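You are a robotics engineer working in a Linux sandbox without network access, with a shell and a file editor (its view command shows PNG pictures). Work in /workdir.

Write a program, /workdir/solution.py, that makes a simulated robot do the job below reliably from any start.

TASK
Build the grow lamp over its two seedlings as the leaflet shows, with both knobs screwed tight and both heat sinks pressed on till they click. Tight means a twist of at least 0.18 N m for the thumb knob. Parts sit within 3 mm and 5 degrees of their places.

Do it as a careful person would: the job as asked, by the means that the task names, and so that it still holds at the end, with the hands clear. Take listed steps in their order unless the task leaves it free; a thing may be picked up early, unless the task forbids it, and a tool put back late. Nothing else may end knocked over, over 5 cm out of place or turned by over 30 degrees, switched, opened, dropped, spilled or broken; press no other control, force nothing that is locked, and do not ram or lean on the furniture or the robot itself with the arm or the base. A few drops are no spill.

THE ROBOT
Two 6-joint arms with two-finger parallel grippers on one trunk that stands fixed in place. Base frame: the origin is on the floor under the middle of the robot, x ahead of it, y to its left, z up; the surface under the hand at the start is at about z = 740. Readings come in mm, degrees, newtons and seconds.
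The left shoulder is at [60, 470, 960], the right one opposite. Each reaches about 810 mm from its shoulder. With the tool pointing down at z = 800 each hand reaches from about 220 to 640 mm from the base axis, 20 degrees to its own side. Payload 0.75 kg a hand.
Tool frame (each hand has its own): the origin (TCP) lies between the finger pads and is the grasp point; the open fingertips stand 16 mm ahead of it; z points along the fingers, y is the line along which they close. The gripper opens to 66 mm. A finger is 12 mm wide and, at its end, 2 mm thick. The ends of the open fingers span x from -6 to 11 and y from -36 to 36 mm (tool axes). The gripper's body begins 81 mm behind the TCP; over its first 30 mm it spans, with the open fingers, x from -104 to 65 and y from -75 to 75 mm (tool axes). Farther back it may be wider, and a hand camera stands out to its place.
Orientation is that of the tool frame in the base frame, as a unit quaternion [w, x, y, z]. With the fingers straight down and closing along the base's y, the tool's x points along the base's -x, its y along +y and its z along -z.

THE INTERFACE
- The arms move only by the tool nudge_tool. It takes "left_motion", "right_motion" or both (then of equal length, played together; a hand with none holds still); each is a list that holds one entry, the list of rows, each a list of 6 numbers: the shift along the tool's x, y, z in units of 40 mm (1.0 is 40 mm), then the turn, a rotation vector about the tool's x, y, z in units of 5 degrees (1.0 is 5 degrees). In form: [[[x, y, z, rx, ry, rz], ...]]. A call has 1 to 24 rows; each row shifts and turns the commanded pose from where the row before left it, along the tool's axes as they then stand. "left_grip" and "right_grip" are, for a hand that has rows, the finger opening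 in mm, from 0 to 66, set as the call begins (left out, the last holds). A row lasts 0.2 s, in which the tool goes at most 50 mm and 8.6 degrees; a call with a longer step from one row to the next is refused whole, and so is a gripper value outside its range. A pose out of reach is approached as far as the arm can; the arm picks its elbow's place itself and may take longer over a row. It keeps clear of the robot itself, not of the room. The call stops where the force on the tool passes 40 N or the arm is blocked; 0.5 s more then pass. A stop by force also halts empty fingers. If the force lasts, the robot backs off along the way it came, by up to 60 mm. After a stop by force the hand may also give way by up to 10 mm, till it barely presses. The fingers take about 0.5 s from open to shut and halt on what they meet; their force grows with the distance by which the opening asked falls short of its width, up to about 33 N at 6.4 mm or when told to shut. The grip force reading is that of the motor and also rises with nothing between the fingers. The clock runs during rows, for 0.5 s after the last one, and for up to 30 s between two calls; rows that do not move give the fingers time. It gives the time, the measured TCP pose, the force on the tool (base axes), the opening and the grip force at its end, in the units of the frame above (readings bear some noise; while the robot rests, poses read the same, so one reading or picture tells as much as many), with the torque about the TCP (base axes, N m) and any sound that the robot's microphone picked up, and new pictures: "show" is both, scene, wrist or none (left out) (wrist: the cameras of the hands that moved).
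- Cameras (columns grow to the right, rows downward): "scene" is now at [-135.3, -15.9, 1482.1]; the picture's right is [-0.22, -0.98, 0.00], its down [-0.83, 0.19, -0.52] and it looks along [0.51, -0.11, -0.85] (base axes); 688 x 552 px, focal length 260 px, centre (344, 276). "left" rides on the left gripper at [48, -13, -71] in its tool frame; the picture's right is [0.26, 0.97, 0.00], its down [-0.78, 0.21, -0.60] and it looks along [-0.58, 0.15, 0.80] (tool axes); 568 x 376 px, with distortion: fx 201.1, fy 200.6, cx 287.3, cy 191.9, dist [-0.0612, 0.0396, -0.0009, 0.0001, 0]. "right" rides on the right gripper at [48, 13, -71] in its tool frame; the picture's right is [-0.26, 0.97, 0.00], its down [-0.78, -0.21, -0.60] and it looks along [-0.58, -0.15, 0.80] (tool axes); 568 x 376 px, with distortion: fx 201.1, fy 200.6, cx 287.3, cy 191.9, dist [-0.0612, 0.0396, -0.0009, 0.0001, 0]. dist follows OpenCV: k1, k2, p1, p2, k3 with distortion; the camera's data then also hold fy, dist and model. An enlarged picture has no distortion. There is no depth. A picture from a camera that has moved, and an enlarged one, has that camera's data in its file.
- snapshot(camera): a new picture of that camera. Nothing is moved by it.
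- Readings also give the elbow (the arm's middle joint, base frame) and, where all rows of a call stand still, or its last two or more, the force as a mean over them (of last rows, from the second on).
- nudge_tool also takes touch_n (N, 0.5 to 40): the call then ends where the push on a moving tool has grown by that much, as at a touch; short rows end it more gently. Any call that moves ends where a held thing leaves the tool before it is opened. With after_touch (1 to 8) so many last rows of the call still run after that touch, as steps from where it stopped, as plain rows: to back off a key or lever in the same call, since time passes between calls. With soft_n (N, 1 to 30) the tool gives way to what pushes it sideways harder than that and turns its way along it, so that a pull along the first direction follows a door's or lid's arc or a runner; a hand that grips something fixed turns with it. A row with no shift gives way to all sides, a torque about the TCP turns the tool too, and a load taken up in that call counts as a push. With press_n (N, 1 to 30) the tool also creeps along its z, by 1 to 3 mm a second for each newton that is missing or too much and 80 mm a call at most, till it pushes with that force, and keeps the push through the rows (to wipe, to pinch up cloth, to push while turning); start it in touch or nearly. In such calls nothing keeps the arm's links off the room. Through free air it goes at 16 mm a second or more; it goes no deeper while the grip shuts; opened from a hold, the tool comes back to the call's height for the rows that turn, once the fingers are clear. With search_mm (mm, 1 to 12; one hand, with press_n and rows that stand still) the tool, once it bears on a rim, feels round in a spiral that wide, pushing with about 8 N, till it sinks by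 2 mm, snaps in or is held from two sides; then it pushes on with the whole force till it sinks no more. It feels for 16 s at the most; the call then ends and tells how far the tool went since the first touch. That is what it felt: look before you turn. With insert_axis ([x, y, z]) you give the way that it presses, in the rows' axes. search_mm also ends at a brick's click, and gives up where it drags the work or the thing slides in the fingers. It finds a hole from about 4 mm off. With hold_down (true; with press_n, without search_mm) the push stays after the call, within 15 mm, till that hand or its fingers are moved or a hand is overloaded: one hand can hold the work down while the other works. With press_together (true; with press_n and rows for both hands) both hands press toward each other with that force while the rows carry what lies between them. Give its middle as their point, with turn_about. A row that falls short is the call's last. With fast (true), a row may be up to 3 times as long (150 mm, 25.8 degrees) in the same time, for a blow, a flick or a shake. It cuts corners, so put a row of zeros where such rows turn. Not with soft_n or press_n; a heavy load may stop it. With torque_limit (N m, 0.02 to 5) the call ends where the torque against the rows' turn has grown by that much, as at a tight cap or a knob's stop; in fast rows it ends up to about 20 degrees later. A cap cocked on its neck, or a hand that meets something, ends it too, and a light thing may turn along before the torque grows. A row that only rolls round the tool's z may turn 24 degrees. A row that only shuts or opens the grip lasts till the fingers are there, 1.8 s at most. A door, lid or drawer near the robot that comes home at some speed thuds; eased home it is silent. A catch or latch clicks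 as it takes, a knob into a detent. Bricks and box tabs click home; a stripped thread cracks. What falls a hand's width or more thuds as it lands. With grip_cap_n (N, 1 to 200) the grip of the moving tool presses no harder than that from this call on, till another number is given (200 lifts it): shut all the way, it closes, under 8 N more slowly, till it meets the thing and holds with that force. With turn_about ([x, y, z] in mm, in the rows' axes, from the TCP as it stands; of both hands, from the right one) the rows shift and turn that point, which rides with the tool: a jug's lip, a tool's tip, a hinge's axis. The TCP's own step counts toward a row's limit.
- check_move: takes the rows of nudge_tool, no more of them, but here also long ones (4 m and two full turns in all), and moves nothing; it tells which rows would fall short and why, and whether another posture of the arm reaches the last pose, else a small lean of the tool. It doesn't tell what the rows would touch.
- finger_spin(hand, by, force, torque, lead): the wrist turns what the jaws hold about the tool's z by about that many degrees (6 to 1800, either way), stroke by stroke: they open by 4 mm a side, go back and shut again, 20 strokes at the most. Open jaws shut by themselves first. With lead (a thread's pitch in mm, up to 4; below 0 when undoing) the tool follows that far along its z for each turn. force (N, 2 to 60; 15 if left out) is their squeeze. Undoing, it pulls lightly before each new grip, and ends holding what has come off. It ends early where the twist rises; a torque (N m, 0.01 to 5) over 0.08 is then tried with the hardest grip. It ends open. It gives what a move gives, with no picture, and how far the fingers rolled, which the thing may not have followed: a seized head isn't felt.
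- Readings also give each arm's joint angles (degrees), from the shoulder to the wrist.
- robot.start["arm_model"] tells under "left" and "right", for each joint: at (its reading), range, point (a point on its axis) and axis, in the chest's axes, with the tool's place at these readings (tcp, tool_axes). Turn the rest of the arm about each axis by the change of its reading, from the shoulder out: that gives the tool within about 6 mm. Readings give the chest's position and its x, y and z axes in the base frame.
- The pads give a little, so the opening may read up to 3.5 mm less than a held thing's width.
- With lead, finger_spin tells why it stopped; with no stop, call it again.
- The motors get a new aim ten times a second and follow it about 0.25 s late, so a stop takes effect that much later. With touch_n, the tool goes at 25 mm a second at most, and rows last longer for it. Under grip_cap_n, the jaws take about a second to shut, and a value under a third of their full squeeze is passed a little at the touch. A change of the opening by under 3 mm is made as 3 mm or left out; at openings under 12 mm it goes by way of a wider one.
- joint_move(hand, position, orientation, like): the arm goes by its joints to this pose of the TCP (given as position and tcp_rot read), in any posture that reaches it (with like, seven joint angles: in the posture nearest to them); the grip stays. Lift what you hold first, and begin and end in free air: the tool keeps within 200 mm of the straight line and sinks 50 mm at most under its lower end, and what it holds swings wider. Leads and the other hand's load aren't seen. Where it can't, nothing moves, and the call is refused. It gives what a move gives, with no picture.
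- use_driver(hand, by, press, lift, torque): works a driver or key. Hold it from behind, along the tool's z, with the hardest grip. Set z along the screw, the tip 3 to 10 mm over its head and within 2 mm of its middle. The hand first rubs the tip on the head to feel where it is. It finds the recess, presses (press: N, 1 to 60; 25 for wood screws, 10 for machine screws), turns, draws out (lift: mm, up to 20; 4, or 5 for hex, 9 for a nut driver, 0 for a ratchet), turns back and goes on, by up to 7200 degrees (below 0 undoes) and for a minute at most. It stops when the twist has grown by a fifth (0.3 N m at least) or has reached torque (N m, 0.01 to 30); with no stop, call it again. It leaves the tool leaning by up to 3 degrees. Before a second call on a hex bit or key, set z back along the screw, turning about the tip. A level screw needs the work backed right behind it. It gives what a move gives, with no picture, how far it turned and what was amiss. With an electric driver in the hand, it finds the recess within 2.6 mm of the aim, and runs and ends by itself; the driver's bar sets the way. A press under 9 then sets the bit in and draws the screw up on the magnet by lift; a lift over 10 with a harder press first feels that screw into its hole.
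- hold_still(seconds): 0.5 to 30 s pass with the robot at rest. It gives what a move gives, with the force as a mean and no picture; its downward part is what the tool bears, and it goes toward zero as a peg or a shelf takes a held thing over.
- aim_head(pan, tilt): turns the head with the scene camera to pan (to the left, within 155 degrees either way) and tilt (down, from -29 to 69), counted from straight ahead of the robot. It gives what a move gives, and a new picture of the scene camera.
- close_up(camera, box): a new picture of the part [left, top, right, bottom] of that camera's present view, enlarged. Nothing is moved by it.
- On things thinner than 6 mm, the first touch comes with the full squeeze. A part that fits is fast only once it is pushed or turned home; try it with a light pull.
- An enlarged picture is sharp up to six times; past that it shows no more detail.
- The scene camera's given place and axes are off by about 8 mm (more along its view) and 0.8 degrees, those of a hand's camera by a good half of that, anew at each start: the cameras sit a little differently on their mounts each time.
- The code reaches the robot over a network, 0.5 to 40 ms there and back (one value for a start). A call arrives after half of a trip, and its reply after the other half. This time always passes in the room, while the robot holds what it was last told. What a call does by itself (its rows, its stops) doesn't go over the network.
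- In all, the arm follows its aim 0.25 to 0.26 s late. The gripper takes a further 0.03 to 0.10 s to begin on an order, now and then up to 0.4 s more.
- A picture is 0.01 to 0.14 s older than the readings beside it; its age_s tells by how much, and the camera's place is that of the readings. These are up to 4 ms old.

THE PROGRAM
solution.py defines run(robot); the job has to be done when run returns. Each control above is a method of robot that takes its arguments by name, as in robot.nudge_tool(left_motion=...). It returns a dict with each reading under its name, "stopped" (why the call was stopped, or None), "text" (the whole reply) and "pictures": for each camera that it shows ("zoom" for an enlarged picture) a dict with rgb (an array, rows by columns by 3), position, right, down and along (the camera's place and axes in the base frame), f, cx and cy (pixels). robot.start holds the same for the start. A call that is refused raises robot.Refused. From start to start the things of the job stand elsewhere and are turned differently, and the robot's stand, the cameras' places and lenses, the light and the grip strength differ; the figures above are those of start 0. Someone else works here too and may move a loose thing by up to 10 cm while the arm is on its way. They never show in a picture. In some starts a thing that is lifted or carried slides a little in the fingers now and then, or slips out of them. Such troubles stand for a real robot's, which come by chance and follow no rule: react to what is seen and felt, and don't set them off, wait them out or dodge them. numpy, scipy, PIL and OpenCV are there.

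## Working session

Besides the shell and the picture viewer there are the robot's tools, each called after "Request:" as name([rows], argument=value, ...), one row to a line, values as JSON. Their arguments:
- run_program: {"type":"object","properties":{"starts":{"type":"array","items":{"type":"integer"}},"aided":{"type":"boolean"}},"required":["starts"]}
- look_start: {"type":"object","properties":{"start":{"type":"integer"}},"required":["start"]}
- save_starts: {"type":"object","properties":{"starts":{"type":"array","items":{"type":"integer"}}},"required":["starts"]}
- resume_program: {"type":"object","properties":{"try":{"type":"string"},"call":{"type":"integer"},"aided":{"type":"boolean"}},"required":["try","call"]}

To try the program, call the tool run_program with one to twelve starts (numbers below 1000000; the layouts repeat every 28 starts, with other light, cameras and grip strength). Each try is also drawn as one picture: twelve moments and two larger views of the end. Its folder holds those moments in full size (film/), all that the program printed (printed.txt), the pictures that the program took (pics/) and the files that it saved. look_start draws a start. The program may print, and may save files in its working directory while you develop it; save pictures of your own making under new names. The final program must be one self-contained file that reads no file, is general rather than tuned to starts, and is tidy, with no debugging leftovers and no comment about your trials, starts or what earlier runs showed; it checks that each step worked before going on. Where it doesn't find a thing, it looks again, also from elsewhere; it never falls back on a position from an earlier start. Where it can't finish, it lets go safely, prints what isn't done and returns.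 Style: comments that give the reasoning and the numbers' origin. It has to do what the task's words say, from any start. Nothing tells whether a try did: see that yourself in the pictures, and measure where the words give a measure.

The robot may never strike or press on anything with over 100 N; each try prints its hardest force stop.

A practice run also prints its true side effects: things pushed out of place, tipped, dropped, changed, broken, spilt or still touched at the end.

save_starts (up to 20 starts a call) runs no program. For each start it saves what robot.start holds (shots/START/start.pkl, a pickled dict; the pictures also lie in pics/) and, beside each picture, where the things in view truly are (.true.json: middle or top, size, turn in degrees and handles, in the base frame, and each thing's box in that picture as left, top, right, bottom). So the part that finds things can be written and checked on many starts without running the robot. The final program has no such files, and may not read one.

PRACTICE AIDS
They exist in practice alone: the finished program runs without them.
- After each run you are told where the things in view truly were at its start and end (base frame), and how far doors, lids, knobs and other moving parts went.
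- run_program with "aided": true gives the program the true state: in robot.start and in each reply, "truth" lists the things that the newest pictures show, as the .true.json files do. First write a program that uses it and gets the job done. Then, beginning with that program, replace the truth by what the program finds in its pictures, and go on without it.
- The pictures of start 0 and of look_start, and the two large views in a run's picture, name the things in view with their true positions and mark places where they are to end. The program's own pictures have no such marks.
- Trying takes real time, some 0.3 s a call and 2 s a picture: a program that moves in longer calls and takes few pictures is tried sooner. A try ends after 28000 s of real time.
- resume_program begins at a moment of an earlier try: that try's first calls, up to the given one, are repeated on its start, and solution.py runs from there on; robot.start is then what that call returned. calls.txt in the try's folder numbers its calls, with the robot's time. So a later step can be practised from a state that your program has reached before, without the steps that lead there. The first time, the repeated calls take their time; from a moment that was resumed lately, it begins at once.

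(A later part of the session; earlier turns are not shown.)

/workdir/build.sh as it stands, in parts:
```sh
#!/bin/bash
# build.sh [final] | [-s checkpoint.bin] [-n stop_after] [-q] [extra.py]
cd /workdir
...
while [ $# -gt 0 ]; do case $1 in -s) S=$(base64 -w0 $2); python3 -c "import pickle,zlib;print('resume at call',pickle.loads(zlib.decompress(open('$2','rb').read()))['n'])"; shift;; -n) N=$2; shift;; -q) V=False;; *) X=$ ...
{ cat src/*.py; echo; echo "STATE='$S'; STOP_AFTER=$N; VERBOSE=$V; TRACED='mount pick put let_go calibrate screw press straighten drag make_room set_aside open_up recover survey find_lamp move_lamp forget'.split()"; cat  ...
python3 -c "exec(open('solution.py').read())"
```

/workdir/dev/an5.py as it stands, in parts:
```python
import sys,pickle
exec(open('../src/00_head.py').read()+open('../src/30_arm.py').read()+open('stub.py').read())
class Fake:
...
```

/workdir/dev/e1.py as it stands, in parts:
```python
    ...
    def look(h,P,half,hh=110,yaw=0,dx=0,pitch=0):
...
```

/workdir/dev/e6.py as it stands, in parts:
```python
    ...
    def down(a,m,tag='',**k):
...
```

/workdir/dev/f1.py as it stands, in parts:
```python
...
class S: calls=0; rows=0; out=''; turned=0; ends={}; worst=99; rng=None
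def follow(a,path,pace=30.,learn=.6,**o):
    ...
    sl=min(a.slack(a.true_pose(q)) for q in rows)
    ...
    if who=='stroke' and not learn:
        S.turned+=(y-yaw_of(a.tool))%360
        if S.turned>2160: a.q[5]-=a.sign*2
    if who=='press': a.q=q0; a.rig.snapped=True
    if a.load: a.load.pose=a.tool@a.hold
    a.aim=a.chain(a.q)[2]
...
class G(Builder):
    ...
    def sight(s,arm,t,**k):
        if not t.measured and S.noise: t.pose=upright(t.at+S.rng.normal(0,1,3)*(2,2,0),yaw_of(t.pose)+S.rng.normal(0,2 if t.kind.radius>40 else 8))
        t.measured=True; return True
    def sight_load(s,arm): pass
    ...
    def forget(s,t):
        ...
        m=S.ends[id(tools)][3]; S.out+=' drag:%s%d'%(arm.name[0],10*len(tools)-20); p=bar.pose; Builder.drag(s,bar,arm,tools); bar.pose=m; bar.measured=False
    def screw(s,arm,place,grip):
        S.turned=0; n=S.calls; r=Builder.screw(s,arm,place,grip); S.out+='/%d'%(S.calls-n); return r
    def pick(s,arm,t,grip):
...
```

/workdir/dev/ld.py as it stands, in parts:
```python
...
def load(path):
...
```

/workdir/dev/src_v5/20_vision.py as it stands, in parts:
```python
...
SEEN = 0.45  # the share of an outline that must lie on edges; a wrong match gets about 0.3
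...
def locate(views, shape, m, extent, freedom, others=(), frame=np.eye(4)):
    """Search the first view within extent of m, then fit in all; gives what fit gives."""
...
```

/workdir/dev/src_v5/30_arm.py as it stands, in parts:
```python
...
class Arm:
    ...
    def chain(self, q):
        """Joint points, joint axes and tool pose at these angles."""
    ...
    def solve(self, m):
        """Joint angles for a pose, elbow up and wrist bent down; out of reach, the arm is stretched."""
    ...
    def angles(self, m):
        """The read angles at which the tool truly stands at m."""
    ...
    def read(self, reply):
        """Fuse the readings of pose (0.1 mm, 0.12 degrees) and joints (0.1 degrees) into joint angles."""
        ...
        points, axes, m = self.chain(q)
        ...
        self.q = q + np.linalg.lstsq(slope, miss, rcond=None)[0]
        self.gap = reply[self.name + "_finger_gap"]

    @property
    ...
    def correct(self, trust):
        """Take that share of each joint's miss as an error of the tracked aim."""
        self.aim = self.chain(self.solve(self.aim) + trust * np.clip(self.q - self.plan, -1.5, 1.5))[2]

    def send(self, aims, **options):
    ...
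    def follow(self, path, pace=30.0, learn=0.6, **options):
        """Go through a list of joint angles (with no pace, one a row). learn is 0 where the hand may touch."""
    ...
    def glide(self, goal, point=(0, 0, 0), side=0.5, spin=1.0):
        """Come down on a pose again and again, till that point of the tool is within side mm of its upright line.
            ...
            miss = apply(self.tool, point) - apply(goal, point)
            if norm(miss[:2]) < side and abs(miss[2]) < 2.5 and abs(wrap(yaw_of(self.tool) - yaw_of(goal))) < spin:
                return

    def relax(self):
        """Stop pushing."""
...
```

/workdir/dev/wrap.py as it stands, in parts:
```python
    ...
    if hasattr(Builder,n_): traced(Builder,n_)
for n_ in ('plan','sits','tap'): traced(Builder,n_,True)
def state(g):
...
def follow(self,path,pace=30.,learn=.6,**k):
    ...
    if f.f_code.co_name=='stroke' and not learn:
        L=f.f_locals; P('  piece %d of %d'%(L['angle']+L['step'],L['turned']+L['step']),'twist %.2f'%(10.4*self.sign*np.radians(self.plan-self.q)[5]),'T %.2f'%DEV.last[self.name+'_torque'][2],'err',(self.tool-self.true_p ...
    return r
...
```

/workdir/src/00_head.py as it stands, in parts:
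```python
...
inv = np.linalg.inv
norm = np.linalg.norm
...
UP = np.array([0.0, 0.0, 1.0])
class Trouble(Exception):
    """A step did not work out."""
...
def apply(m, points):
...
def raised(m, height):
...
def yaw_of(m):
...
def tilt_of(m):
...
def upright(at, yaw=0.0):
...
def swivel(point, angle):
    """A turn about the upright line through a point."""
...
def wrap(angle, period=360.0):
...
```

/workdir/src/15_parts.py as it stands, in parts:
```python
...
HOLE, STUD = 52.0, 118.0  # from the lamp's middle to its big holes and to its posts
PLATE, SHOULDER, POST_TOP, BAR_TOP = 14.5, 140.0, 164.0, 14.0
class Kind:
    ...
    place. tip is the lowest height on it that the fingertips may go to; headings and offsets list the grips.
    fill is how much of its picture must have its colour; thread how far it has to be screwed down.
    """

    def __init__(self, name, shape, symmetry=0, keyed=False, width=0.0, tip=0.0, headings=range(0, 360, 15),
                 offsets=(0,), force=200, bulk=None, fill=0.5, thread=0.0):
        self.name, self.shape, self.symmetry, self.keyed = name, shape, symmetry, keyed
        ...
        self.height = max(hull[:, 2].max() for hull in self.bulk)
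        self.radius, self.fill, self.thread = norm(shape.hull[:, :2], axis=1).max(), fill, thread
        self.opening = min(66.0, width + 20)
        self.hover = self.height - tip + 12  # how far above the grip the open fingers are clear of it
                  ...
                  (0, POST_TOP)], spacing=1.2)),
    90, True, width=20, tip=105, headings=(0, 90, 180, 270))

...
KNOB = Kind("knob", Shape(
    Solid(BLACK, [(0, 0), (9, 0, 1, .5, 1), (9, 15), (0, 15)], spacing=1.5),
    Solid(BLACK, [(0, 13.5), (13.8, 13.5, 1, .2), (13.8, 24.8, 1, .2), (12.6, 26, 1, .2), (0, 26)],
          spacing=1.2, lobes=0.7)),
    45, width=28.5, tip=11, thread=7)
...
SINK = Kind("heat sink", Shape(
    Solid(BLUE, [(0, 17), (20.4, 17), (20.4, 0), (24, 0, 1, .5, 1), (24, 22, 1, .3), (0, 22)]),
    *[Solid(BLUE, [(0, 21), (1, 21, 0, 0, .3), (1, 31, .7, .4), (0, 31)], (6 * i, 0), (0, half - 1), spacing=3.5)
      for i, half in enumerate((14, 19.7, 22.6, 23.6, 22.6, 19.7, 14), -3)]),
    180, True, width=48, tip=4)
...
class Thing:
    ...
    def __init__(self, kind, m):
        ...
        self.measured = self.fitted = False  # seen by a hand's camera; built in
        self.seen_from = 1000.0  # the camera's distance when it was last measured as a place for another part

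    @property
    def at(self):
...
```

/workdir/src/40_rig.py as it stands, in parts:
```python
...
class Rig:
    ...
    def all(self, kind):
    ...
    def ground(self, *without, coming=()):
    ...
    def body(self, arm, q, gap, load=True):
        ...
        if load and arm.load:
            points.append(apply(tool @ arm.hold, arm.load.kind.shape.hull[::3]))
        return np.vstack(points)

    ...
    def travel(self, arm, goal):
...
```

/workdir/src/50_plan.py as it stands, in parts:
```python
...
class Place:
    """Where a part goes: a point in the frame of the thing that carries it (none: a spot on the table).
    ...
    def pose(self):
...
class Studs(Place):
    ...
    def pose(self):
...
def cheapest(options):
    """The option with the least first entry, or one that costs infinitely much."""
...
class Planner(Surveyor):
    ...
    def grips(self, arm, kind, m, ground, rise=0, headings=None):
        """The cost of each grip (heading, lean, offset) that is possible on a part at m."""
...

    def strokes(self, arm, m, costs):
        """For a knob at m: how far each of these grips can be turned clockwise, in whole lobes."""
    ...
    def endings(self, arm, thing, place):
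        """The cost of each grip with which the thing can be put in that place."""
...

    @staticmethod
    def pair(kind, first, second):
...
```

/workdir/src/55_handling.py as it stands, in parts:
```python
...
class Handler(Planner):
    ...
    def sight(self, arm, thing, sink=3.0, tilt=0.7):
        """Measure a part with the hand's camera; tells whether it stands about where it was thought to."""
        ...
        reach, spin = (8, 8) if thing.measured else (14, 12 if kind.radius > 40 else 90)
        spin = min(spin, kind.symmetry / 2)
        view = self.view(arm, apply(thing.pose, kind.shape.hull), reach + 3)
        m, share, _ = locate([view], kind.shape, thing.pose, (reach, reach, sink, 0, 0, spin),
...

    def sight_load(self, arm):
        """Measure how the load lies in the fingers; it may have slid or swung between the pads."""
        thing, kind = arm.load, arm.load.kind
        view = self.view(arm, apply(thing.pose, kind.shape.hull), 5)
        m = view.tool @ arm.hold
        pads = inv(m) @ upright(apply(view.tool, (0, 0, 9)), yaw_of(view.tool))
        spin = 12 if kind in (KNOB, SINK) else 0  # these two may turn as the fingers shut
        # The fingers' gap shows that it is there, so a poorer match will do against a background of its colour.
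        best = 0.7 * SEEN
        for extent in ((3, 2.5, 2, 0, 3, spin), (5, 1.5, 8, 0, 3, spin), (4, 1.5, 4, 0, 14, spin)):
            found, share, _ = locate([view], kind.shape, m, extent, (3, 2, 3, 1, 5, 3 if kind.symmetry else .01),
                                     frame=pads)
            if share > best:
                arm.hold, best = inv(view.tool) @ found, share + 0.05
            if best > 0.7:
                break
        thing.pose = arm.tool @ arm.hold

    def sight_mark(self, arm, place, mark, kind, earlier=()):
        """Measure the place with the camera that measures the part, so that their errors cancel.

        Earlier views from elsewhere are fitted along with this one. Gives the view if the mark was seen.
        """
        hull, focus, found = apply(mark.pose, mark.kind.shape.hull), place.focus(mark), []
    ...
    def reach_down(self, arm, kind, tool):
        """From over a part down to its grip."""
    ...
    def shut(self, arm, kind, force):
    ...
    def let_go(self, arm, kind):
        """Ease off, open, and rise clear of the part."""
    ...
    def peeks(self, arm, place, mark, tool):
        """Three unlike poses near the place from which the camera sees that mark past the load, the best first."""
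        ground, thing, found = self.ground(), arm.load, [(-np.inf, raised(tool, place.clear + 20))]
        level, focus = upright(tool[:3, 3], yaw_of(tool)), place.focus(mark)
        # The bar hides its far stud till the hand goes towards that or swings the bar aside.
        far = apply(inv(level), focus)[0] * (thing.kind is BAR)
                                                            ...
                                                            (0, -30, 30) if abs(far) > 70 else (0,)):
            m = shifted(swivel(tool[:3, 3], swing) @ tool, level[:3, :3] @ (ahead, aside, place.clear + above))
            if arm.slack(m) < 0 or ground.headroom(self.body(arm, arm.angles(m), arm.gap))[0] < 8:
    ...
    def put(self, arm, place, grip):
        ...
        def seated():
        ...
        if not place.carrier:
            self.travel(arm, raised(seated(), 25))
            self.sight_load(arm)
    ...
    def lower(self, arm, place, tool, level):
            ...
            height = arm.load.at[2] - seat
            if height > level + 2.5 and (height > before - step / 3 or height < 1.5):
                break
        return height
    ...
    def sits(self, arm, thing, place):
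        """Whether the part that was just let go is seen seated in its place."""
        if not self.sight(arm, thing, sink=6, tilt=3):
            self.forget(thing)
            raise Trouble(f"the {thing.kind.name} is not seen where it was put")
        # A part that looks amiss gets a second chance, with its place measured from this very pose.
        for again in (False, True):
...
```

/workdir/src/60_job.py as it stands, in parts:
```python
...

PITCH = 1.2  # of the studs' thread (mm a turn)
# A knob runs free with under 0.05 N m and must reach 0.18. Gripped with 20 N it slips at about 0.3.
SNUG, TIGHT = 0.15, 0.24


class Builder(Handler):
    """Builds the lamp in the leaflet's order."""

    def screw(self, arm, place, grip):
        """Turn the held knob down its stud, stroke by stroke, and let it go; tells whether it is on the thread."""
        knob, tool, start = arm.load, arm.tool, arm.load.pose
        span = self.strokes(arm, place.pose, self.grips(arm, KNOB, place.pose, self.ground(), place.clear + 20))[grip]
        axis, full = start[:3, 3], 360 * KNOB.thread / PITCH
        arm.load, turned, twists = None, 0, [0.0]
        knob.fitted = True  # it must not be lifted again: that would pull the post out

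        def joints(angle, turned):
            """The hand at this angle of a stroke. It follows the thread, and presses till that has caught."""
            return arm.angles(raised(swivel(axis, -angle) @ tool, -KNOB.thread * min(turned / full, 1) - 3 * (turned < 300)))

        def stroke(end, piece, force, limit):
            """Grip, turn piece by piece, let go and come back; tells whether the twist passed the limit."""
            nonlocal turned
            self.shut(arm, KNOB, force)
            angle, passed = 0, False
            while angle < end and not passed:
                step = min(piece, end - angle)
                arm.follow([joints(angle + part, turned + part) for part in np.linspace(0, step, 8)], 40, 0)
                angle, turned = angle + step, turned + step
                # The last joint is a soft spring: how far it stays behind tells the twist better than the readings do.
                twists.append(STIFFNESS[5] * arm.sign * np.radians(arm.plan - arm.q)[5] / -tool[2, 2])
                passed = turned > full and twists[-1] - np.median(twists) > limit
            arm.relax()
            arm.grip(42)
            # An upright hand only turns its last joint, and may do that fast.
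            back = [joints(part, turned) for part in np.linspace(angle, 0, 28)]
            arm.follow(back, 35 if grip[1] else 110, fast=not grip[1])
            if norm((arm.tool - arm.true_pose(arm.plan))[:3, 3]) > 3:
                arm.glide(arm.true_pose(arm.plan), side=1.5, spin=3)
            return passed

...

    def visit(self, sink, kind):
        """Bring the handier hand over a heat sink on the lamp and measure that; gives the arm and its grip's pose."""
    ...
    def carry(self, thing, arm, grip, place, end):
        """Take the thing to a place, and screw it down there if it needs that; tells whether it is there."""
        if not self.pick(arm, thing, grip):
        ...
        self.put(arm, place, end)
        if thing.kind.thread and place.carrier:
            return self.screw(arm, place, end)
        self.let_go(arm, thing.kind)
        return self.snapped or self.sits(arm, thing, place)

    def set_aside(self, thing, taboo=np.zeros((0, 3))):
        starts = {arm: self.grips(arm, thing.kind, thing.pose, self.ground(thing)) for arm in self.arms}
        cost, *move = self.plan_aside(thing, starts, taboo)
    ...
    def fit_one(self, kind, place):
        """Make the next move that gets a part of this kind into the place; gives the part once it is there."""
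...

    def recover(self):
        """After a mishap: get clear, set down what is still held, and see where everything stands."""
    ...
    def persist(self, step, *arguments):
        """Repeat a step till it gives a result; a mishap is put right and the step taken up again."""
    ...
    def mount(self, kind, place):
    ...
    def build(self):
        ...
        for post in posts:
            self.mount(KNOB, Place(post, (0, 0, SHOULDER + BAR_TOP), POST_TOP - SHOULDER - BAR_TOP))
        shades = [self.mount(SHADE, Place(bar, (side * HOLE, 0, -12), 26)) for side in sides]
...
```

View /workdir/pics/a.png

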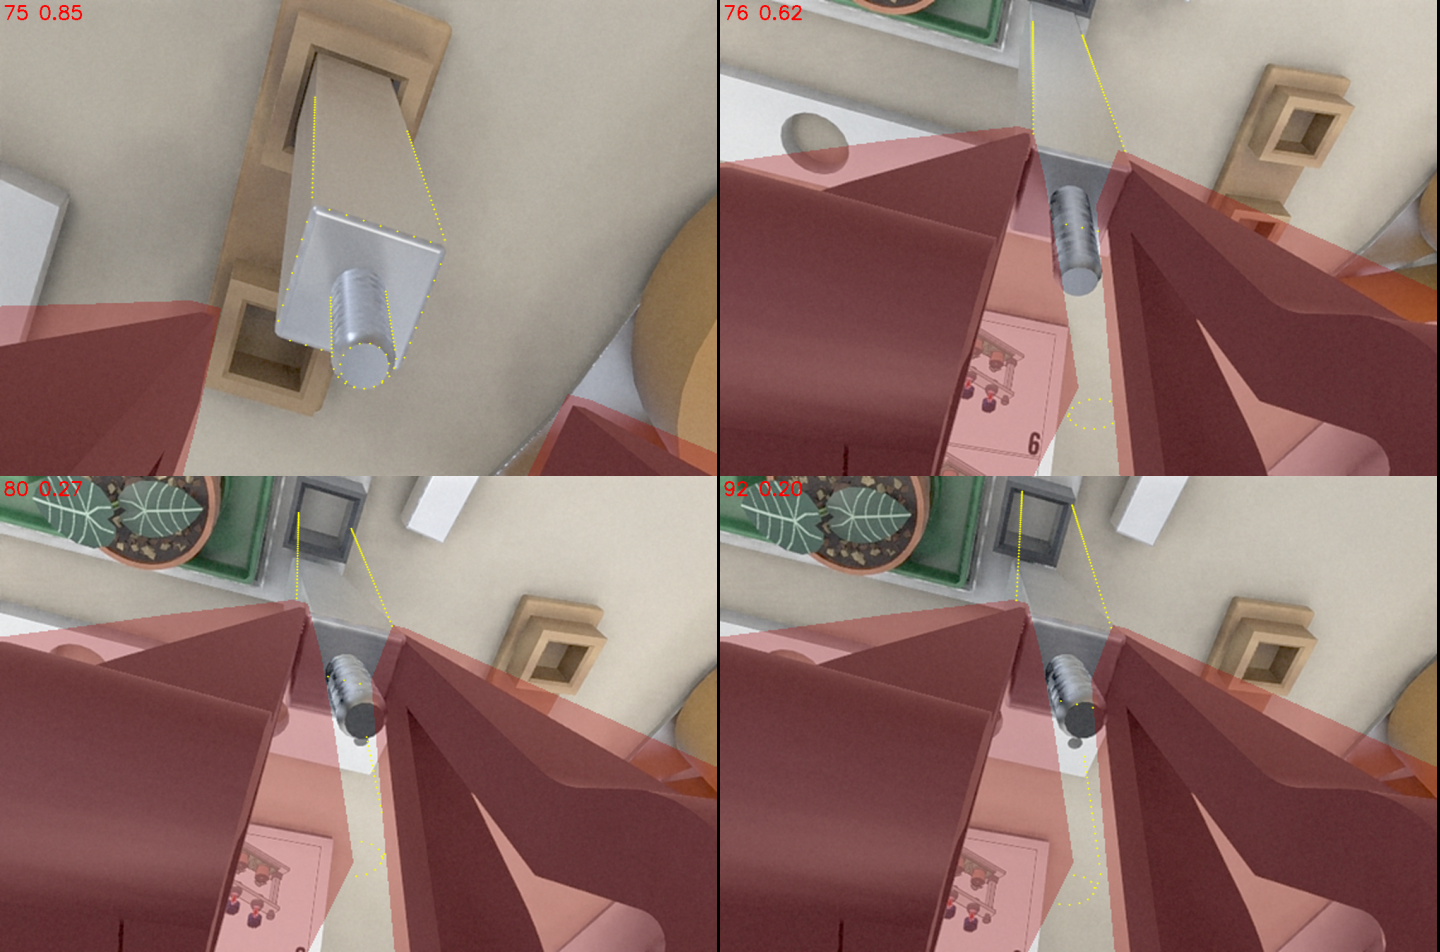

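```bash
cd /workdir; cp -r src dev/src_v6; python3 - <<'E'
import re
def sub(f,a,b,n=1):
    s=open(f).read(); assert s.count(a)>=1,(f,a); assert n!=1 or s.count(a)==1,(f,a,s.count(a)); open(f,'w').write(s.replace(a,b))
f='src/15_parts.py'
sub(f,'''    fill is how much of its picture must have its colour; thread how far it has to be screwed down.
''','''    fill is how much of its picture must have its colour; thread how far it has to be screwed down.
    Any part may slide 10 mm in the fingers and still be held, and one that is gripped low by slide mm more.
''')
sub(f,"bulk=None, fill=0.5, thread=0.0):","bulk=None, fill=0.5, thread=0.0, slide=0.0):")
sub(f,"        self.radius, self.fill, self.thread = norm(shape.hull[:, :2], axis=1).max(), fill, thread\n","        self.radius = norm(shape.hull[:, :2], axis=1).max()\n        self.fill, self.thread, self.slide = fill, thread, slide\n")
sub(f,"width=20, tip=105, headings=(0, 90, 180, 270))","width=20, tip=105, headings=(0, 90, 180, 270), slide=22)")
sub(f,'''when it was last measured as a place for another part
''','''when it was last measured as a place for another part
        self.turned, self.twists = 0, []  # how far a knob has been screwed, and the twists felt on the way
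''')
f='src/30_arm.py'
sub(f,'''        self.gap = reply[self.name + "_finger_gap"]
''','''        self.gap, self.twist = reply[self.name + "_finger_gap"], reply[self.name + "_torque"][2]
        self.push = reply[self.name + "_force"][2]  # upwards; friction alone accounts for up to 8 N of it
''')
sub(f,'''        """Take that share of each joint's miss as an error of the tracked aim."""
        self.aim = self.chain(self.solve(self.aim) + trust * np.clip(self.q - self.plan, -1.5, 1.5))[2]
''','''        """Take that share of each joint's miss as an error of the tracked aim, unless the hand is held up."""
        if self.push < 12:
            self.aim = self.chain(self.solve(self.aim) + trust * np.clip(self.q - self.plan, -1.5, 1.5))[2]
''')
sub(f,'''            if norm(miss[:2]) < side and abs(miss[2]) < 2.5 and abs(wrap(yaw_of(self.tool) - yaw_of(goal))) < spin:
                return
''','''            askew = abs(wrap(yaw_of(self.tool) - yaw_of(goal)))
            if self.push > 12 or norm(miss[:2]) < side and abs(miss[2]) < 2.5 and askew < spin:
                return
''')
f='src/40_rig.py'
sub(f,'''            points.append(apply(tool @ arm.hold, arm.load.kind.shape.hull[::3]))
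''','''            points.append(apply(tool @ arm.hold, arm.load.kind.shape.hull[::3]) - arm.load.kind.slide * UP)
''')
f='src/55_handling.py'
sub(f,'''        spin = min(spin, kind.symmetry / 2)
''','''        spin = min(90 if kind is KNOB else spin, kind.symmetry / 2)
''')
s=open(f).read()
a=s.index("    def sight_load"); b=s.index("    def sight_mark")
s=s[:a]+'''    def sight_load(self, arm):
        """Measure how the load lies in the fingers; it may have slid or swung between the pads."""
        thing, kind = arm.load, arm.load.kind
        hull = apply(thing.pose, kind.shape.hull)
        view = self.view(arm, np.vstack([hull, hull - (kind.slide + 5) * UP]), 5)
        held, pads = view.tool @ arm.hold, upright(apply(view.tool, (0, 0, 9)), yaw_of(view.tool))
        spin = 12 if kind in (KNOB, SINK) else 0  # these two may turn as the fingers shut
        # The fingers' gap shows that it is there, so a poorer match will do against a background of its colour.
        best = 0.7 * SEEN
        for swing in (0, -8, 8, -16, 16, -24, 24):
            for slide in (0, *np.arange(5, kind.slide + 11, 6), -5):
                m = pads @ pose(by=(0, swing, 0)) @ inv(pads) @ raised(held, -slide)
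                found, share, _ = locate([view], kind.shape, m, (3.5, 2.5, 3.5, 0, 4, spin),
                                         (3, 2, 3, 1, 5, 3 if kind.symmetry else .01), frame=inv(m) @ pads)
                if share > best:
                    arm.hold, best = inv(view.tool) @ found, share + 0.04
                if best > 0.84:
                    break
            if best > 0.6 and swing >= 0:
                break
        thing.pose = arm.tool @ arm.hold

'''+s[b:]
open(f,'w').write(s)
sub(f,'''        ground, thing, found = self.ground(), arm.load, [(-np.inf, raised(tool, place.clear + 20))]
        level, focus = upright(tool[:3, 3], yaw_of(tool)), place.focus(mark)
''','''        ground, thing, clear = self.ground(), arm.load, place.clear + arm.load.kind.slide
        level, focus = upright(tool[:3, 3], yaw_of(tool)), place.focus(mark)
        found = [(-np.inf, raised(tool, clear + 20))]
''')
sub(f,"(ahead, aside, place.clear + above))","(ahead, aside, clear + above))")
sub(f,"self.travel(arm, raised(seated(), 25))","self.travel(arm, raised(seated(), 20 + kind.slide))")
sub(f,'''            if height > level + 2.5 and (height > before - step / 3 or height < 1.5):
''','''            if height > level + 2.5 and (height > before - step / 3 or height < 1.5 or arm.push > 22):
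''')
sub(f,'''        if not self.sight(arm, thing, sink=6, tilt=3):
            self.forget(thing)
            raise Trouble(f"the {thing.kind.name} is not seen where it was put")
''','''        # It is sought as it was last held, and then upright at the height of its seat.
        for thing.pose in (thing.pose, upright((*thing.at[:2], place.pose[2, 3]), yaw_of(thing.pose))):
            if self.sight(arm, thing, sink=6, tilt=3):
                break
        else:
            self.forget(thing)
            raise Trouble(f"the {thing.kind.name} is not seen where it was put")
''')
f='src/60_job.py'
s=open(f).read()
a=s.index("PITCH ="); b=s.index("    def visit")
s=s[:a]+'''PITCH = 1.2  # of the studs' thread (mm a turn)
FREE_RUN = 2145  # degrees; the thread is six turns deep, so no knob meets the bar sooner
NIP = 12  # degrees; fingers that slip much farther than this on a seated knob roll off it and drag the lamp
TIGHT = 0.2  # N m beyond the friction; the task asks for 0.18


class Builder(Handler):
    """Builds the lamp in the leaflet's order."""

    def stroke(self, arm, knob, tool, span, force=20):
        """Grip the knob with the hand at tool, turn it clockwise by up to span, let go and come back.

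        Near its seat it is watched nip by nip. Gives the number of the nip at which it stayed behind, or 0.
        """
        axis, start, angle, nips, stalled = knob.at, knob.turned, 0, 0, False

        def joints(angles):
            """The hand follows the thread, and presses by 3 mm till that has caught."""
            return [arm.angles(raised(swivel(axis, -angle) @ tool, -PITCH * angle / 360 - 3 * (start < 300)))
                    for angle in angles]

        self.shut(arm, KNOB, force)
        while angle + NIP <= span and not stalled:
            step = np.clip(FREE_RUN - knob.turned, NIP, min(135, span - angle))
            arm.follow(joints(np.linspace(angle, angle + step, int(step / 8) + 2)), 40, 0)
            angle, knob.turned = angle + step, knob.turned + step
            knob.pose = expected = raised(swivel(axis, -step) @ knob.pose, -PITCH * step / 360)
            knob.twists.append(arm.twist)
            if knob.turned > FREE_RUN:
                nips += 1
                stalled = not self.sight(arm, knob) or wrap(yaw_of(knob.pose) - yaw_of(expected), 45) > NIP / 2
        arm.relax()
        arm.grip(42)
        # An upright hand only turns its last joint, and may do that fast.
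        fast = bool(tilt_of(tool) > 177)
        arm.follow(joints(np.linspace(angle, 0, 28)), 110 if fast else 35, fast=fast)
        return nips * stalled

    def screw(self, knob, place):
        """Run a knob down its stud till it stays behind the fingers and needs enough twist; tells if it is on."""
        cost, *choice = cheapest((cost, arm, grip) for arm in self.arms
                                 for grip, cost in self.endings(arm, knob, place).items())
        if cost == np.inf:
            raise Trouble("no hand can turn the knob")
        arm, grip = choice
        span, arm.opening, stalls = self.spans(arm, knob, place)[grip], KNOB.opening, 0

        def centred():
            """The hand's pose for a stroke, from a new look. A knob that is missed twice has come off."""
            if not self.sight(arm, knob, sink=4, tilt=2):
                if not knob.measured:
                    self.forget(knob)
                knob.measured = False
                raise Trouble("the knob is not seen on its stud")
            return upright(knob.at, yaw_of(place.pose)) @ KNOB.grip(*grip)

        self.travel(arm, raised(upright(knob.at, yaw_of(place.pose)) @ KNOB.grip(*grip), KNOB.hover))
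        self.reach_down(arm, KNOB, centred())
        tight = False
        while not tight and stalls < 5 and knob.turned < FREE_RUN + 1080:
            tool = centred()
            if norm((arm.tool - tool)[:3, 3]) > 2:
                arm.glide(tool, side=1.2, spin=3)
            # Squeezed with 20 N the knob slips at about 0.3 N m; each new grip on a stalled one is harder.
            nip = self.stroke(arm, knob, tool, span, 20 + 4 * stalls)
            stalls = stalls + 1 if nip == 1 else min(nip, 1)
            tight = stalls > 1 and max(knob.twists[-stalls:]) - np.median(knob.twists) > TIGHT
        self.let_go(arm, KNOB)
        # A knob that has not sunk after all those turns has not caught the thread, and is put on anew.
        knob.fitted = bool(stalls or knob.at[2] < place.pose[2, 3] + KNOB.thread - 2)
        self.doubts += ["a knob may not be tight"] * (knob.fitted and not tight)
        return knob.fitted

'''+s[b:]
open(f,'w').write(s)
sub(f,'''        if thing.kind.thread and place.carrier:
            return self.screw(arm, place, end)
        self.let_go(arm, thing.kind)
        return self.snapped or self.sits(arm, thing, place)
''','''        if thing.kind.thread and place.carrier:
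            # A first stroke starts the thread. From then on the knob is not lifted: that would pull the post out.
            span, arm.load, thing.fitted, thing.turned = self.spans(arm, thing, place)[end], None, True, 0
            self.stroke(arm, thing, arm.tool, span)
        self.let_go(arm, thing.kind)
        return thing.fitted or self.snapped or self.sits(arm, thing, place)
''')
sub(f,'''"""Take the thing to a place, and screw it down there if it needs that; tells whether it is there."""''','''"""Take the thing to a place; tells whether it is there."""''')
sub(f,'''    def recover(self):''','''    def fasten(self, place):
        """Make the next move that gets a knob onto this stud and tight; tells whether it is."""
        for knob in self.all(KNOB):
            if knob.fitted and norm((knob.pose - place.pose)[:2, 3]) < STUD:
                return self.screw(knob, place)
        self.fit_one(KNOB, place)
        return False

    def recover(self):''')
sub(f,"self.mount(KNOB, Place(post, (0, 0, SHOULDER + BAR_TOP), POST_TOP - SHOULDER - BAR_TOP))","self.persist(self.fasten, Place(post, (0, 0, SHOULDER + BAR_TOP), POST_TOP - SHOULDER - BAR_TOP))")
f='src/50_plan.py'
s=open(f).read()
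a=s.index("    def strokes"); b=s.index("    @staticmethod")
print(s[a:b])
E
```

```text
    def strokes(self, arm, m, costs):
        """For a knob at m: how far each of these grips can be turned clockwise, in whole lobes."""
        spans = {}
        for heading, lean, offset in costs:
            roll, span = arm.angles(standing(m) @ KNOB.grip(heading, lean))[5], 0
            while span < 270 and ((heading - span - 15) % 360, lean, offset) in costs:
                roll, before = arm.angles(standing(m) @ KNOB.grip(heading - span - 15, lean))[5], roll
                if abs(roll - before) > 90:
                    break
                span += 15
            spans[heading, lean, offset] = span // 45 * 45
        return spans

    def endings(self, arm, thing, place):
        """The cost of each grip with which the thing can be put in that place."""
        costs = self.grips(arm, thing.kind, place.pose, self.ground(thing), place.clear + 20)
        if thing.kind is KNOB:
            spans = self.strokes(arm, place.pose, costs)
            costs = {grip: 0.2 * costs[grip] + grip[1] / 4 + 500 / spans[grip] for grip in costs if spans[grip]}
        return costs
```

```bash
cd /workdir; python3 - <<'E'
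def sub(f,a,b,n=1):
    s=open(f).read(); assert s.count(a)>=1,(f,a); assert n!=1 or s.count(a)==1,(f,a,s.count(a)); open(f,'w').write(s.replace(a,b))
f='src/50_plan.py'
s=open(f).read()
a=s.index("    def strokes"); b=s.index("    @staticmethod")
s=s[:a]+'''    def strokes(self, arm, knob, place):
        """The grips on a knob at its place that can be turned clockwise by 45 degrees or more: cost, grip, how far."""
        m = place.pose
        costs = self.grips(arm, KNOB, m, self.ground(knob), place.clear + 20)
        for (heading, lean, offset), cost in costs.items():
            roll, span = arm.angles(m @ KNOB.grip(heading, lean))[5], 0
            while span < 270 and ((heading - span - 15) % 360, lean, offset) in costs:
                roll, before = arm.angles(m @ KNOB.grip(heading - span - 15, lean))[5], roll
                if abs(roll - before) > 90:
                    break
                span += 15
            if span >= 45:
                yield cost + lean / 8, (heading, lean, offset), span

    def endings(self, arm, thing, place):
        """The cost of each grip with which the thing can be put in that place."""
        if thing.kind is KNOB:
            return {grip: cost for cost, grip, _ in self.strokes(arm, thing, place)}
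        return self.grips(arm, thing.kind, place.pose, self.ground(thing), place.clear + 20)

'''+s[b:]
open(f,'w').write(s)
f='src/60_job.py'
sub(f,'''        cost, *choice = cheapest((cost, arm, grip) for arm in self.arms
                                 for grip, cost in self.endings(arm, knob, place).items())
''','''        cost, *choice = cheapest((cost + 500 / span, arm, grip, span) for arm in self.arms
                                 for cost, grip, span in self.strokes(arm, knob, place))
''')
sub(f,'''        arm, grip = choice
        span, arm.opening, stalls = self.spans(arm, knob, place)[grip], KNOB.opening, 0
''','''        arm, grip, span = choice
        arm.opening, stalls, tight = KNOB.opening, 0, False
''')
sub(f,"        tight = False\n        while","        while")
sub(f,'''            span, arm.load, thing.fitted, thing.turned = self.spans(arm, thing, place)[end], None, True, 0
            self.stroke(arm, thing, arm.tool, span)
''','''            arm.load, thing.fitted, thing.turned = None, True, 0
            self.stroke(arm, thing, arm.tool, 45)
''')
f='dev/wrap.py'
sub(f,"L['angle']+L['step'],L['turned']+L['step'])","L['angle']+L['step'],L['knob'].turned+L['step'])")
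sub('build.sh',"screw press","screw stroke press")
sub(f,"for n_ in ('plan','sits','tap')","for n_ in ('plan','sits','tap')")
f='dev/f1.py'
sub(f,'''        S.turned+=(y-yaw_of(a.tool))%360
        if S.turned>2160: a.q[5]-=a.sign*2
''','''        S.turned=sys._getframe(1).f_locals['knob'].turned+12; a.twist=.05+.3*(S.turned>2170); S.back=12*(S.turned>2170)
''')
sub(f,"        t.measured=True; return True","        if t.kind is KNOB and sys._getframe(1).f_code.co_name=='stroke': t.pose=t.pose@upright((0,0,0),S.back)\n        t.measured=True; return True")
sub(f,'''    def screw(s,arm,place,grip):
        S.turned=0; n=S.calls; r=Builder.screw(s,arm,place,grip); S.out+='/%d'%(S.calls-n); return r''','''    def screw(s,knob,place):
        n=S.calls; r=Builder.screw(s,knob,place); S.out+='/%s%.0f:%d'%(s.active.name[0],180-tilt_of(s.active.tool),S.calls-n)+('DOUBT' if s.doubts else ''); return r''')
E
cd dev; export OMP_NUM_THREADS=1; (python3 f1.py 1 $(seq 0 13) > /tmp/a.txt & python3 f1.py 1 $(seq 14 27) > /tmp/b.txt; wait); cat /tmp/a.txt /tmp/b.txt | cut -c1-330
```

```text
 0 sau:r0 pot:r10 pot:l10? pot:l10 pos:l0> pos:r0 pos:l20? pos:l20 bar:r10@90 kno:r0/r0:71 kno:r0> kno:l0/l0:71 sha:r0 sha:r20 mod:r0 mod:l15 sin:r0? sin:r0 press:r0 sin:r25? sin:r25 press:l15 | 508 calls 3456 rows 20s
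 1 sau:l0 pot:l5 pot:l30 pos:l30 pos:l0 bar:l10@90 kno:r10/r10:108 kno:r15? kno:r20> kno:l0/l0:71 sha:r20 sha:r0> sha:l0 mod:l15 mod:l30 sin:l15 press:l15 sin:r0? sin:r0> sin:l0 press:l0 | 554 calls 3729 rows 24s
 2 sau:r0 pot:r15 pot:l0 sin:r0> pos:l0> pos:r0 pos:l5 bar:l25@90 kno:r0/r0:71 kno:r0> kno:l0/l0:71 sha:r0 sha:r20 mod:r0 mod:l5 sin:r0? sin:r0 press:r0 sin:l10 press:l10 | 522 calls 3536 rows 27s
 3 sau:l0 pot:l0 pot:l0 pos:l15 pos:l0 bar:l10 kno:r10/r15:108 kno:r0? kno:r5> kno:l0/l0:71 sha:l10 sha:r5> sha:l0 mod:l0 mod:l0 sin:r25 press:l5 sin:r10? sin:r10> sin:l0 press:l0 | 562 calls 3836 rows 26s
 4 sau:l0 pot:l10 pot:l0 pos:l15 pos:l0 bar:l10 kno:r20/r20:138 kno:r25> kno:l0/l0:71 sha:r30 sha:l35 mod:l5 mod:l30 sin:l5 press:l5 sin:r15> sin:l0 press:l0 | 571 calls 3735 rows 19s
 5 sau:r0 pot:r0? pot:r5 pot:l15 pos:l0? pos:l0> pos:r0 pos:l5 bar:r25 kno:r0/r0:71 kno:r25/l10:109 sha:r0 sha:r10? sha:r25 mod:r0 mod:l20 sin:r5? sin:r0 press:r0 sin:r10 press:r10 | 527 calls 3677 rows 27s
 6 sau:l0 pot:l0 pot:l0 mod:l5> pos:l15? pos:l15 pos:l5 bar:l15@115 kno:r15/r15:138 kno:r30> kno:l0/l0:71 sha:l0 sha:r5> sha:l0 mod:l0 mod:l30 sin:l15? sin:l25 press:l5 sin:l25? sin:r0> sin:l0 press:l0 | 607 calls 3925 rows 27s
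 7 sau:r0 pot:l20 pot:l0? pos:l5> pot:l0 pos:r0 pos:l15 bar:r20@90? bar:r20@115 kno:r0/r0:71 kno:r0> kno:l0/l0:71 sha:r0 sha:r20 mod:r0 mod:r20 sin:r0 press:r0 sin:r20 press:l10 | 506 calls 3471 rows 22s
 8 sau:l5 pot:l15 pot:l0 mod:r0> pos:l0> pos:r0 pos:l5 bar:r15@115 kno:r0/r0:71 kno:r5> kno:l0/l0:71 sha:r10 sha:r35 mod:r10 mod:l5 sin:r10? sin:r10 press:r10 sin:l25 press:l5 | 524 calls 3508 rows 30s
 9 sau:l0 pot:l5 pot:l0 mod:r0> pos:l30? pos:l30 pos:l0? pos:l0 bar:l25@60? bar:l15@90 kno:r25/r30:138 kno:r0> kno:l0/l0:71 sha:r35 sha:r30> sha:l0 mod:l15 mod:l35 sin:l20 press:l15 sin:r15> sin:l0 press:l0 | 604 calls 3926 rows 26s
10 sau:r0 pot:l25 pot:l5 pos:l0? pos:l0> pos:r0 pos:l10 bar:r20@60 kno:r0/r0:71 kno:r0> kno:l0/l0:71 sha:r0 sha:r25 mod:r0 mod:l15 sin:r0 press:r0 sin:r25 press:l15 | 510 calls 3494 rows 25s
11 sau:r0 pot:l25 pot:l5 mod:l0> kno:l45> pos:l0> pos:r0 pos:l10? pos:l10 bar:l35@30 kno:r0/r0:71 kno:l0/l0:71 sha:r5 sha:r25 mod:r0 mod:l10 sin:r0? sin:r0 press:r5 sin:l20 press:l10 | 527 calls 3529 rows 35s
12 sau:l0 pot:l15 pot:l15 pos:l45 pos:l0 bar:l20@115 kno:r15/r20:138 kno:r30> kno:l0/l0:71 sha:r25 sha:r50 mod:l20 mod:r0> mod:l0 sin:r30 press:l25 sin:r0? sin:r0> sin:l5 press:l5 | 587 calls 3883 rows 22s
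13 sau:r0 pot:l10 pot:r35 pos:l0> pos:r0 pos:l10? pos:l15 bar:r25@30 kno:r0/r0:71 kno:r25/l5:109 sha:r5 sha:r10? sha:r10 mod:r0 mod:r10 sin:r0 press:r0 sin:r10 press:r10 | 522 calls 3607 rows 23s
14 sau:l0 drag:l30 pot:l5 pot:l0 pos:l30? pos:l30 pos:l0 bar:l10@115 kno:r30/l30:164 kno:r15> kno:l0/l0:71 sha:r40 sha:r5> sha:l0 mod:l10 mod:l0 sin:l30 press:l15 sin:l30? sin:l25 press:l0 | 597 calls 3890 rows 19s
15 sau:l5 drag:r50 pot:l15 pot:l0 sin:r0> pos:l0> pos:r0 pos:l0 bar:r25@30? bar:r15@60 kno:r0/r0:71 kno:r0> kno:l0/l0:71 sha:r5 sha:r30 mod:r20 mod:l5 sin:r5 press:r10 sin:r30 press:l5 | 527 calls 3559 rows 30s
16 sau:l0 pot:l5 pot:l0 sha:r0> sin:r5> pos:l30 pos:l15 bar:l5@60 kno:r0/r0:71 kno:r10> kno:l0/l0:71 sha:r15 sha:r40 mod:l15 mod:l25 sin:r15 press:r15 sin:r0? sin:r0> sin:l0 press:l0 | 540 calls 3494 rows 30s
17 sau:l0 pot:l15 pot:l10 pos:l0> pos:r0 pos:l20 bar:l10@115 kno:r0/r0:71 kno:r0> kno:l0/l0:71 sha:r10 sha:r35 mod:r10 mod:l0 sin:r15? sin:r15 press:r15 sin:r35? sin:r0> sin:l0 press:l5 | 524 calls 3544 rows 22s
18 sau:l5 pot:l15 pot:l0 pos:l0? pos:l0> pos:r0 pos:l5? pos:l0 bar:l30 kno:r0/r0:71 kno:r0> kno:l0/l0:71 sha:r10 sha:r30 mod:r10 mod:l5 sin:r10 press:r10 sin:r35 press:l5 | 504 calls 3391 rows 25s
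19 sau:r0 pot:l25 pot:l5 mod:l0> pos:l20> pos:r0 pos:l35 bar:r35@30? bar:r10@90 kno:r0/r0:71 kno:r0> kno:l0/l0:71 sha:r0 sha:r20 mod:r0 mod:l10 sin:r5 press:r5 sin:r25? sin:r25 press:l10 | 525 calls 3539 rows 26s
20 sau:l20 drag:l30 pot:l25 pos:l5? pos:l5> pot:l20 pos:r0 pos:l0 bar:l10@90 kno:r10/r5:112 kno:r20> kno:l0/l0:71 sha:r15 sha:r35 mod:r15 mod:l10 sin:r15 press:r20 sin:r35? sin:r35 press:l15 | 543 calls 3722 rows 22s
21 sau:r0 pot:l0 pot:l0> pot:r0 sin:r0? sin:r0> pos:l0> pos:r0 pos:l0 bar:l15@60? bar:r15@90 kno:r0/r0:71 mod:r15? kno:r50/l0:72 sha:r0 sha:r20 mod:r0 mod:r20 sin:r0 press:r0 sin:r25 press:l10 | 527 calls 3612 rows 36s
22 sau:l0 drag:l70 pot:l0 pot:l0 mod:r0> pos:l25? pos:l25 pos:l0? pos:l0 bar:l5? bar:l10 kno:r10/r15:122 kno:l25/l0:71 sha:r25 sha:r25> sha:l0 mod:l5 mod:r0> mod:l0 sin:l10 press:l10 sin:l25? sin:l30 press:l0 | 581 calls 3862 rows 34s
23 sau:l0 drag:l50 pot:l10 pot:l0 kno:r0> pos:l35 pos:l0 bar:l25 kno:r0/r0:71 kno:r0> kno:l0/l0:71 sha:r15 sha:r35 mod:r15 mod:l0 sin:r15 press:r15 sin:r35 press:l0 | 511 calls 3447 rows 25s
24 sau:l0 pot:l0 pot:l0 mod:l0> pos:l10 pos:l0 bar:l10 kno:r10/r15:122 kno:r25> kno:l0/l0:71 sha:r25 sha:r5> sha:l0 mod:l0 mod:l35 sin:l5 press:l0 sin:r0? sin:r0> sin:l0 press:l0 | 591 calls 3912 rows 31s
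25 sau:r0 pot:r10 pos:l0? pos:l0> pot:l30 mod:r0> kno:r0> pos:r0 pos:l25 bar:l30@115 kno:r0/r0:71 kno:r5/r10:122 sha:r0 sha:r0? sha:r15 mod:r0 mod:r0 sin:r0? sin:r0 press:r0 sin:r20? sin:r20 press:r0 | 574 calls 3757 rows 33s
26 sau:l0 pot:l0 pot:l0 sha:r0> pos:l15 pos:l0 bar:l10@115? bar:l25 kno:r15/r15:138 kno:r20> kno:l0/l0:71 sha:l20 sha:l40 mod:l5 mod:r50 sin:l5 press:l5 sin:r0> sin:l0 press:l0 | 588 calls 3891 rows 26s
27 sau:r20 sha:r0> drag:r130 pot:l0> pot:r10 pot:l30 kno:r0> pos:l15? pos:l20> pos:r5 pos:l35? pos:l35 bar:r35 kno:r5/r10:108 kno:r0> kno:l25/l30:163 sha:r15 sha:r35 mod:r20 mod:l35 sin:r20 press:r20 sin:r35 press:r35 | 698 calls 4634 rows 33s
```

```bash
cd /workdir; for r in 023_start3 024_start6 028_start12 024_start0; do echo == $r; grep -m1 -B7 -A3 "left the tool" runs/$r/out.txt | cut -c1-200; done; cat > dev/dr.py <<'E'
import pickle,sys,numpy as np
np.set_printoptions(precision=1,suppress=True)
for r in sys.argv[1:]:
    L=pickle.load(open('/workdir/runs/%s/log.pkl'%r,'rb'))
    for i,(name,k,rep,arms) in enumerate(L):
        if 'left the tool' in str(rep.get('stopped')):
            h='left' if 'left_motion' in k else 'right'
            for j in range(i-2,i+1):
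                n,kk,rp,_=L[j]
                if 'time' in rp: print(r,j,n,len(kk.get(h+'_motion',[[]])[0]),rp['time'],rp[h+'_position'],rp[h+'_finger_gap'],rp['stopped'],rp.get('heard'))
            break
E
python3 dev/dr.py 023_start3 024_start6 028_start12 024_start0
```

```text
== 023_start3
 166   279     glide 2 err [-0.1 -0.5 -2.4] [ 0.3  0.1 -0.1]
 167   280     line z761.5 err [ 2.  -0.7  3.4] [-0.1 -0.4  0.2] F [0.2, -1.4, 3.2] 66.0
 168   281     line z757.5 err [ 1.3 -0.7  3.3] [-0.2 -0.3  0.3] F [3.3, -2.4, 2.4] 66.0
 169   282     line z757.5 err [ 0.1 -0.9 -0.9] [-0.2 -0.1 -0.2] F [-7.6, 4.7, 3.7] 66.0
 170   283     grip (0, 200, 4) 51.3 32.7
 171   285     line z786.6 err [-1.5 -1.3 -5.4] [0.2 0.5 0. ] F [4.3, -2.1, -6.9] 51.3
 171   285   put L place[432 104 894] (180,10,0)
 172   288     !! nudge_tool stopped in row 8 (left hand): the held thing left the tool; the commanded pose is now the measured one []
 172   288     TROUBLE the bar slipped out of the fingers
 172   288   recover
 174   291     line z1068.3 err [-2.1 -2.  -0.9] [ 0.7 -0.2 -0.4] F [2.4, 1.3, -4.8] 66.0
== 024_start6
  54   108   plan saucer[315 183 740] place[447 111 754] -> (0.80,L,(270,0,0),place[447 111 754],(270,0,0))
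  54   108   pick L saucer[315 183 740] (270,0,0)
  56   114     fit#42 saucer 0.85 [314.66 182.32 741.01] yaw 96.6 tilt 0.1 d [-0.3  0.2  1.   0.1 -0.1  0.2]
  57   116     glide 1 err [-0.2 -0.9  0.2] [ 0.2  0.1 -0.3]
  58   118     line z775.0 err [-0.3  0.3  0.6] [-0.  -0.1  0.1] F [0.4, -1.7, 2.6] 32.0
  59   119     line z771.0 err [-1.8  0.1 -0.7] [0.3 0.1 0.1] F [-1.6, 1.0, 4.0] 32.0
  60   120     grip (0, 200, 4) 11.0 33.1
  61   122     !! nudge_tool stopped in row 5 (left hand): the held thing left the tool; the commanded pose is now the measured one []
  61   122     TROUBLE the saucer slipped out of the fingers
  61   122   recover
  63   125     line z1069.9 err [-0.6  0.  -0.9] [ 0.  -0.1  0. ] F [0.7, 0.6, -5.6] 66.1
== 028_start12
  95   161     fit#50 pot 0.76 [364.72 296.48 739.96] yaw 0.0 tilt 0.0 d [ 0.8  0.3 -0.   0.   0.  -0. ]
  96   163     glide 1 err [-0.2  1.1 -1. ] [ 0.1 -0.  -0. ]
  97   165     line z793.0 err [-1.2  0.6 -0.7] [0.2 0.1 0.2] F [1.9, -1.0, 2.9] 65.7
  98   166     line z789.0 err [-1.1  0.5 -1. ] [0.3 0.2 0.3] F [-1.0, 0.4, 3.7] 65.7
  99   168     grip (0, 15, 4) 51.5 12.9
 100   170     line z817.3 err [ 0.3  0.1 -2.2] [ 0.2  0.3 -0.1] F [1.2, 0.2, -7.2] 51.5
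 100   170   put L place[499 113 757] (225,0,0)
 101   173     !! nudge_tool stopped in row 7 (left hand): the held thing left the tool; the commanded pose is now the measured one ['heard: thud, thud']
 101   173     TROUBLE the pot slipped out of the fingers
 101   173   recover
 103   176     line z940.3 err [ 1.2 -0.1  6.8] [-0.5 -1.  -0.1] F [1.8, -0.4, -5.3] 0.0
== 024_start0
 384   538   recover
 386   542     grip (60.6,) 60.6 0.1
 387   544     line z1070.4 err [-0.7 -0.5 -1. ] [0.  0.1 0.1] F [0.8, 0.1, -5.2] 60.6
 388   545     line z1069.5 err [-1.2 -0.4 -0.1] [-0.   0.2 -0.1] F [-0.6, 0.9, -5.2] 27.3
 388   545     survey None
 397   550       stock#3 gone () new () missing ()
 397   550     put L spot[300 120 740] (300,0,0)
 398   557       !! nudge_tool stopped in row 15 (left hand): the held thing left the tool; the commanded pose is now the measured one ['heard: thud, thud']
 398   557       TROUBLE the knob slipped out of the fingers
 398   557   recover
 399   558     !! hold_still None ['heard: thud']
023_start3 169 nudge_tool 4 283.4 [571.8, 134.5, 760.7] 51.3 None None
023_start3 170 nudge_tool 5 285.1 [569.7, 134.1, 785.3] 51.3 None None
023_start3 171 nudge_tool 18 287.6 [557.4, 138.5, 918.1] 0.0 stopped in row 8 (left hand): the held thing left the tool; the commanded pose is now the measured one None
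024_start6 58 nudge_tool 2 118.7 [314.8, 183.2, 770.9] 32.0 None None
024_start6 59 nudge_tool 4 120.2 [315.2, 182.9, 770.8] 11.0 None None
024_start6 60 nudge_tool 5 122.2 [316.0, 182.2, 798.9] 0.0 stopped in row 5 (left hand): the held thing left the tool; the commanded pose is now the measured one None
028_start12 98 nudge_tool 4 168.1 [357.1, 307.0, 788.1] 51.5 None None
028_start12 99 nudge_tool 5 169.6 [357.8, 307.1, 815.9] 51.5 None None
028_start12 100 nudge_tool 17 172.7 [404.6, 267.4, 901.0] 20.3 stopped in row 7 (left hand): the held thing left the tool; the commanded pose is now the measured one thud, thud
024_start0 397 nudge_tool 21 557.0 [313.9, 146.8, 896.7] 0.0 stopped in row 15 (left hand): the held thing left the tool; the commanded pose is now the measured one thud, thud
```

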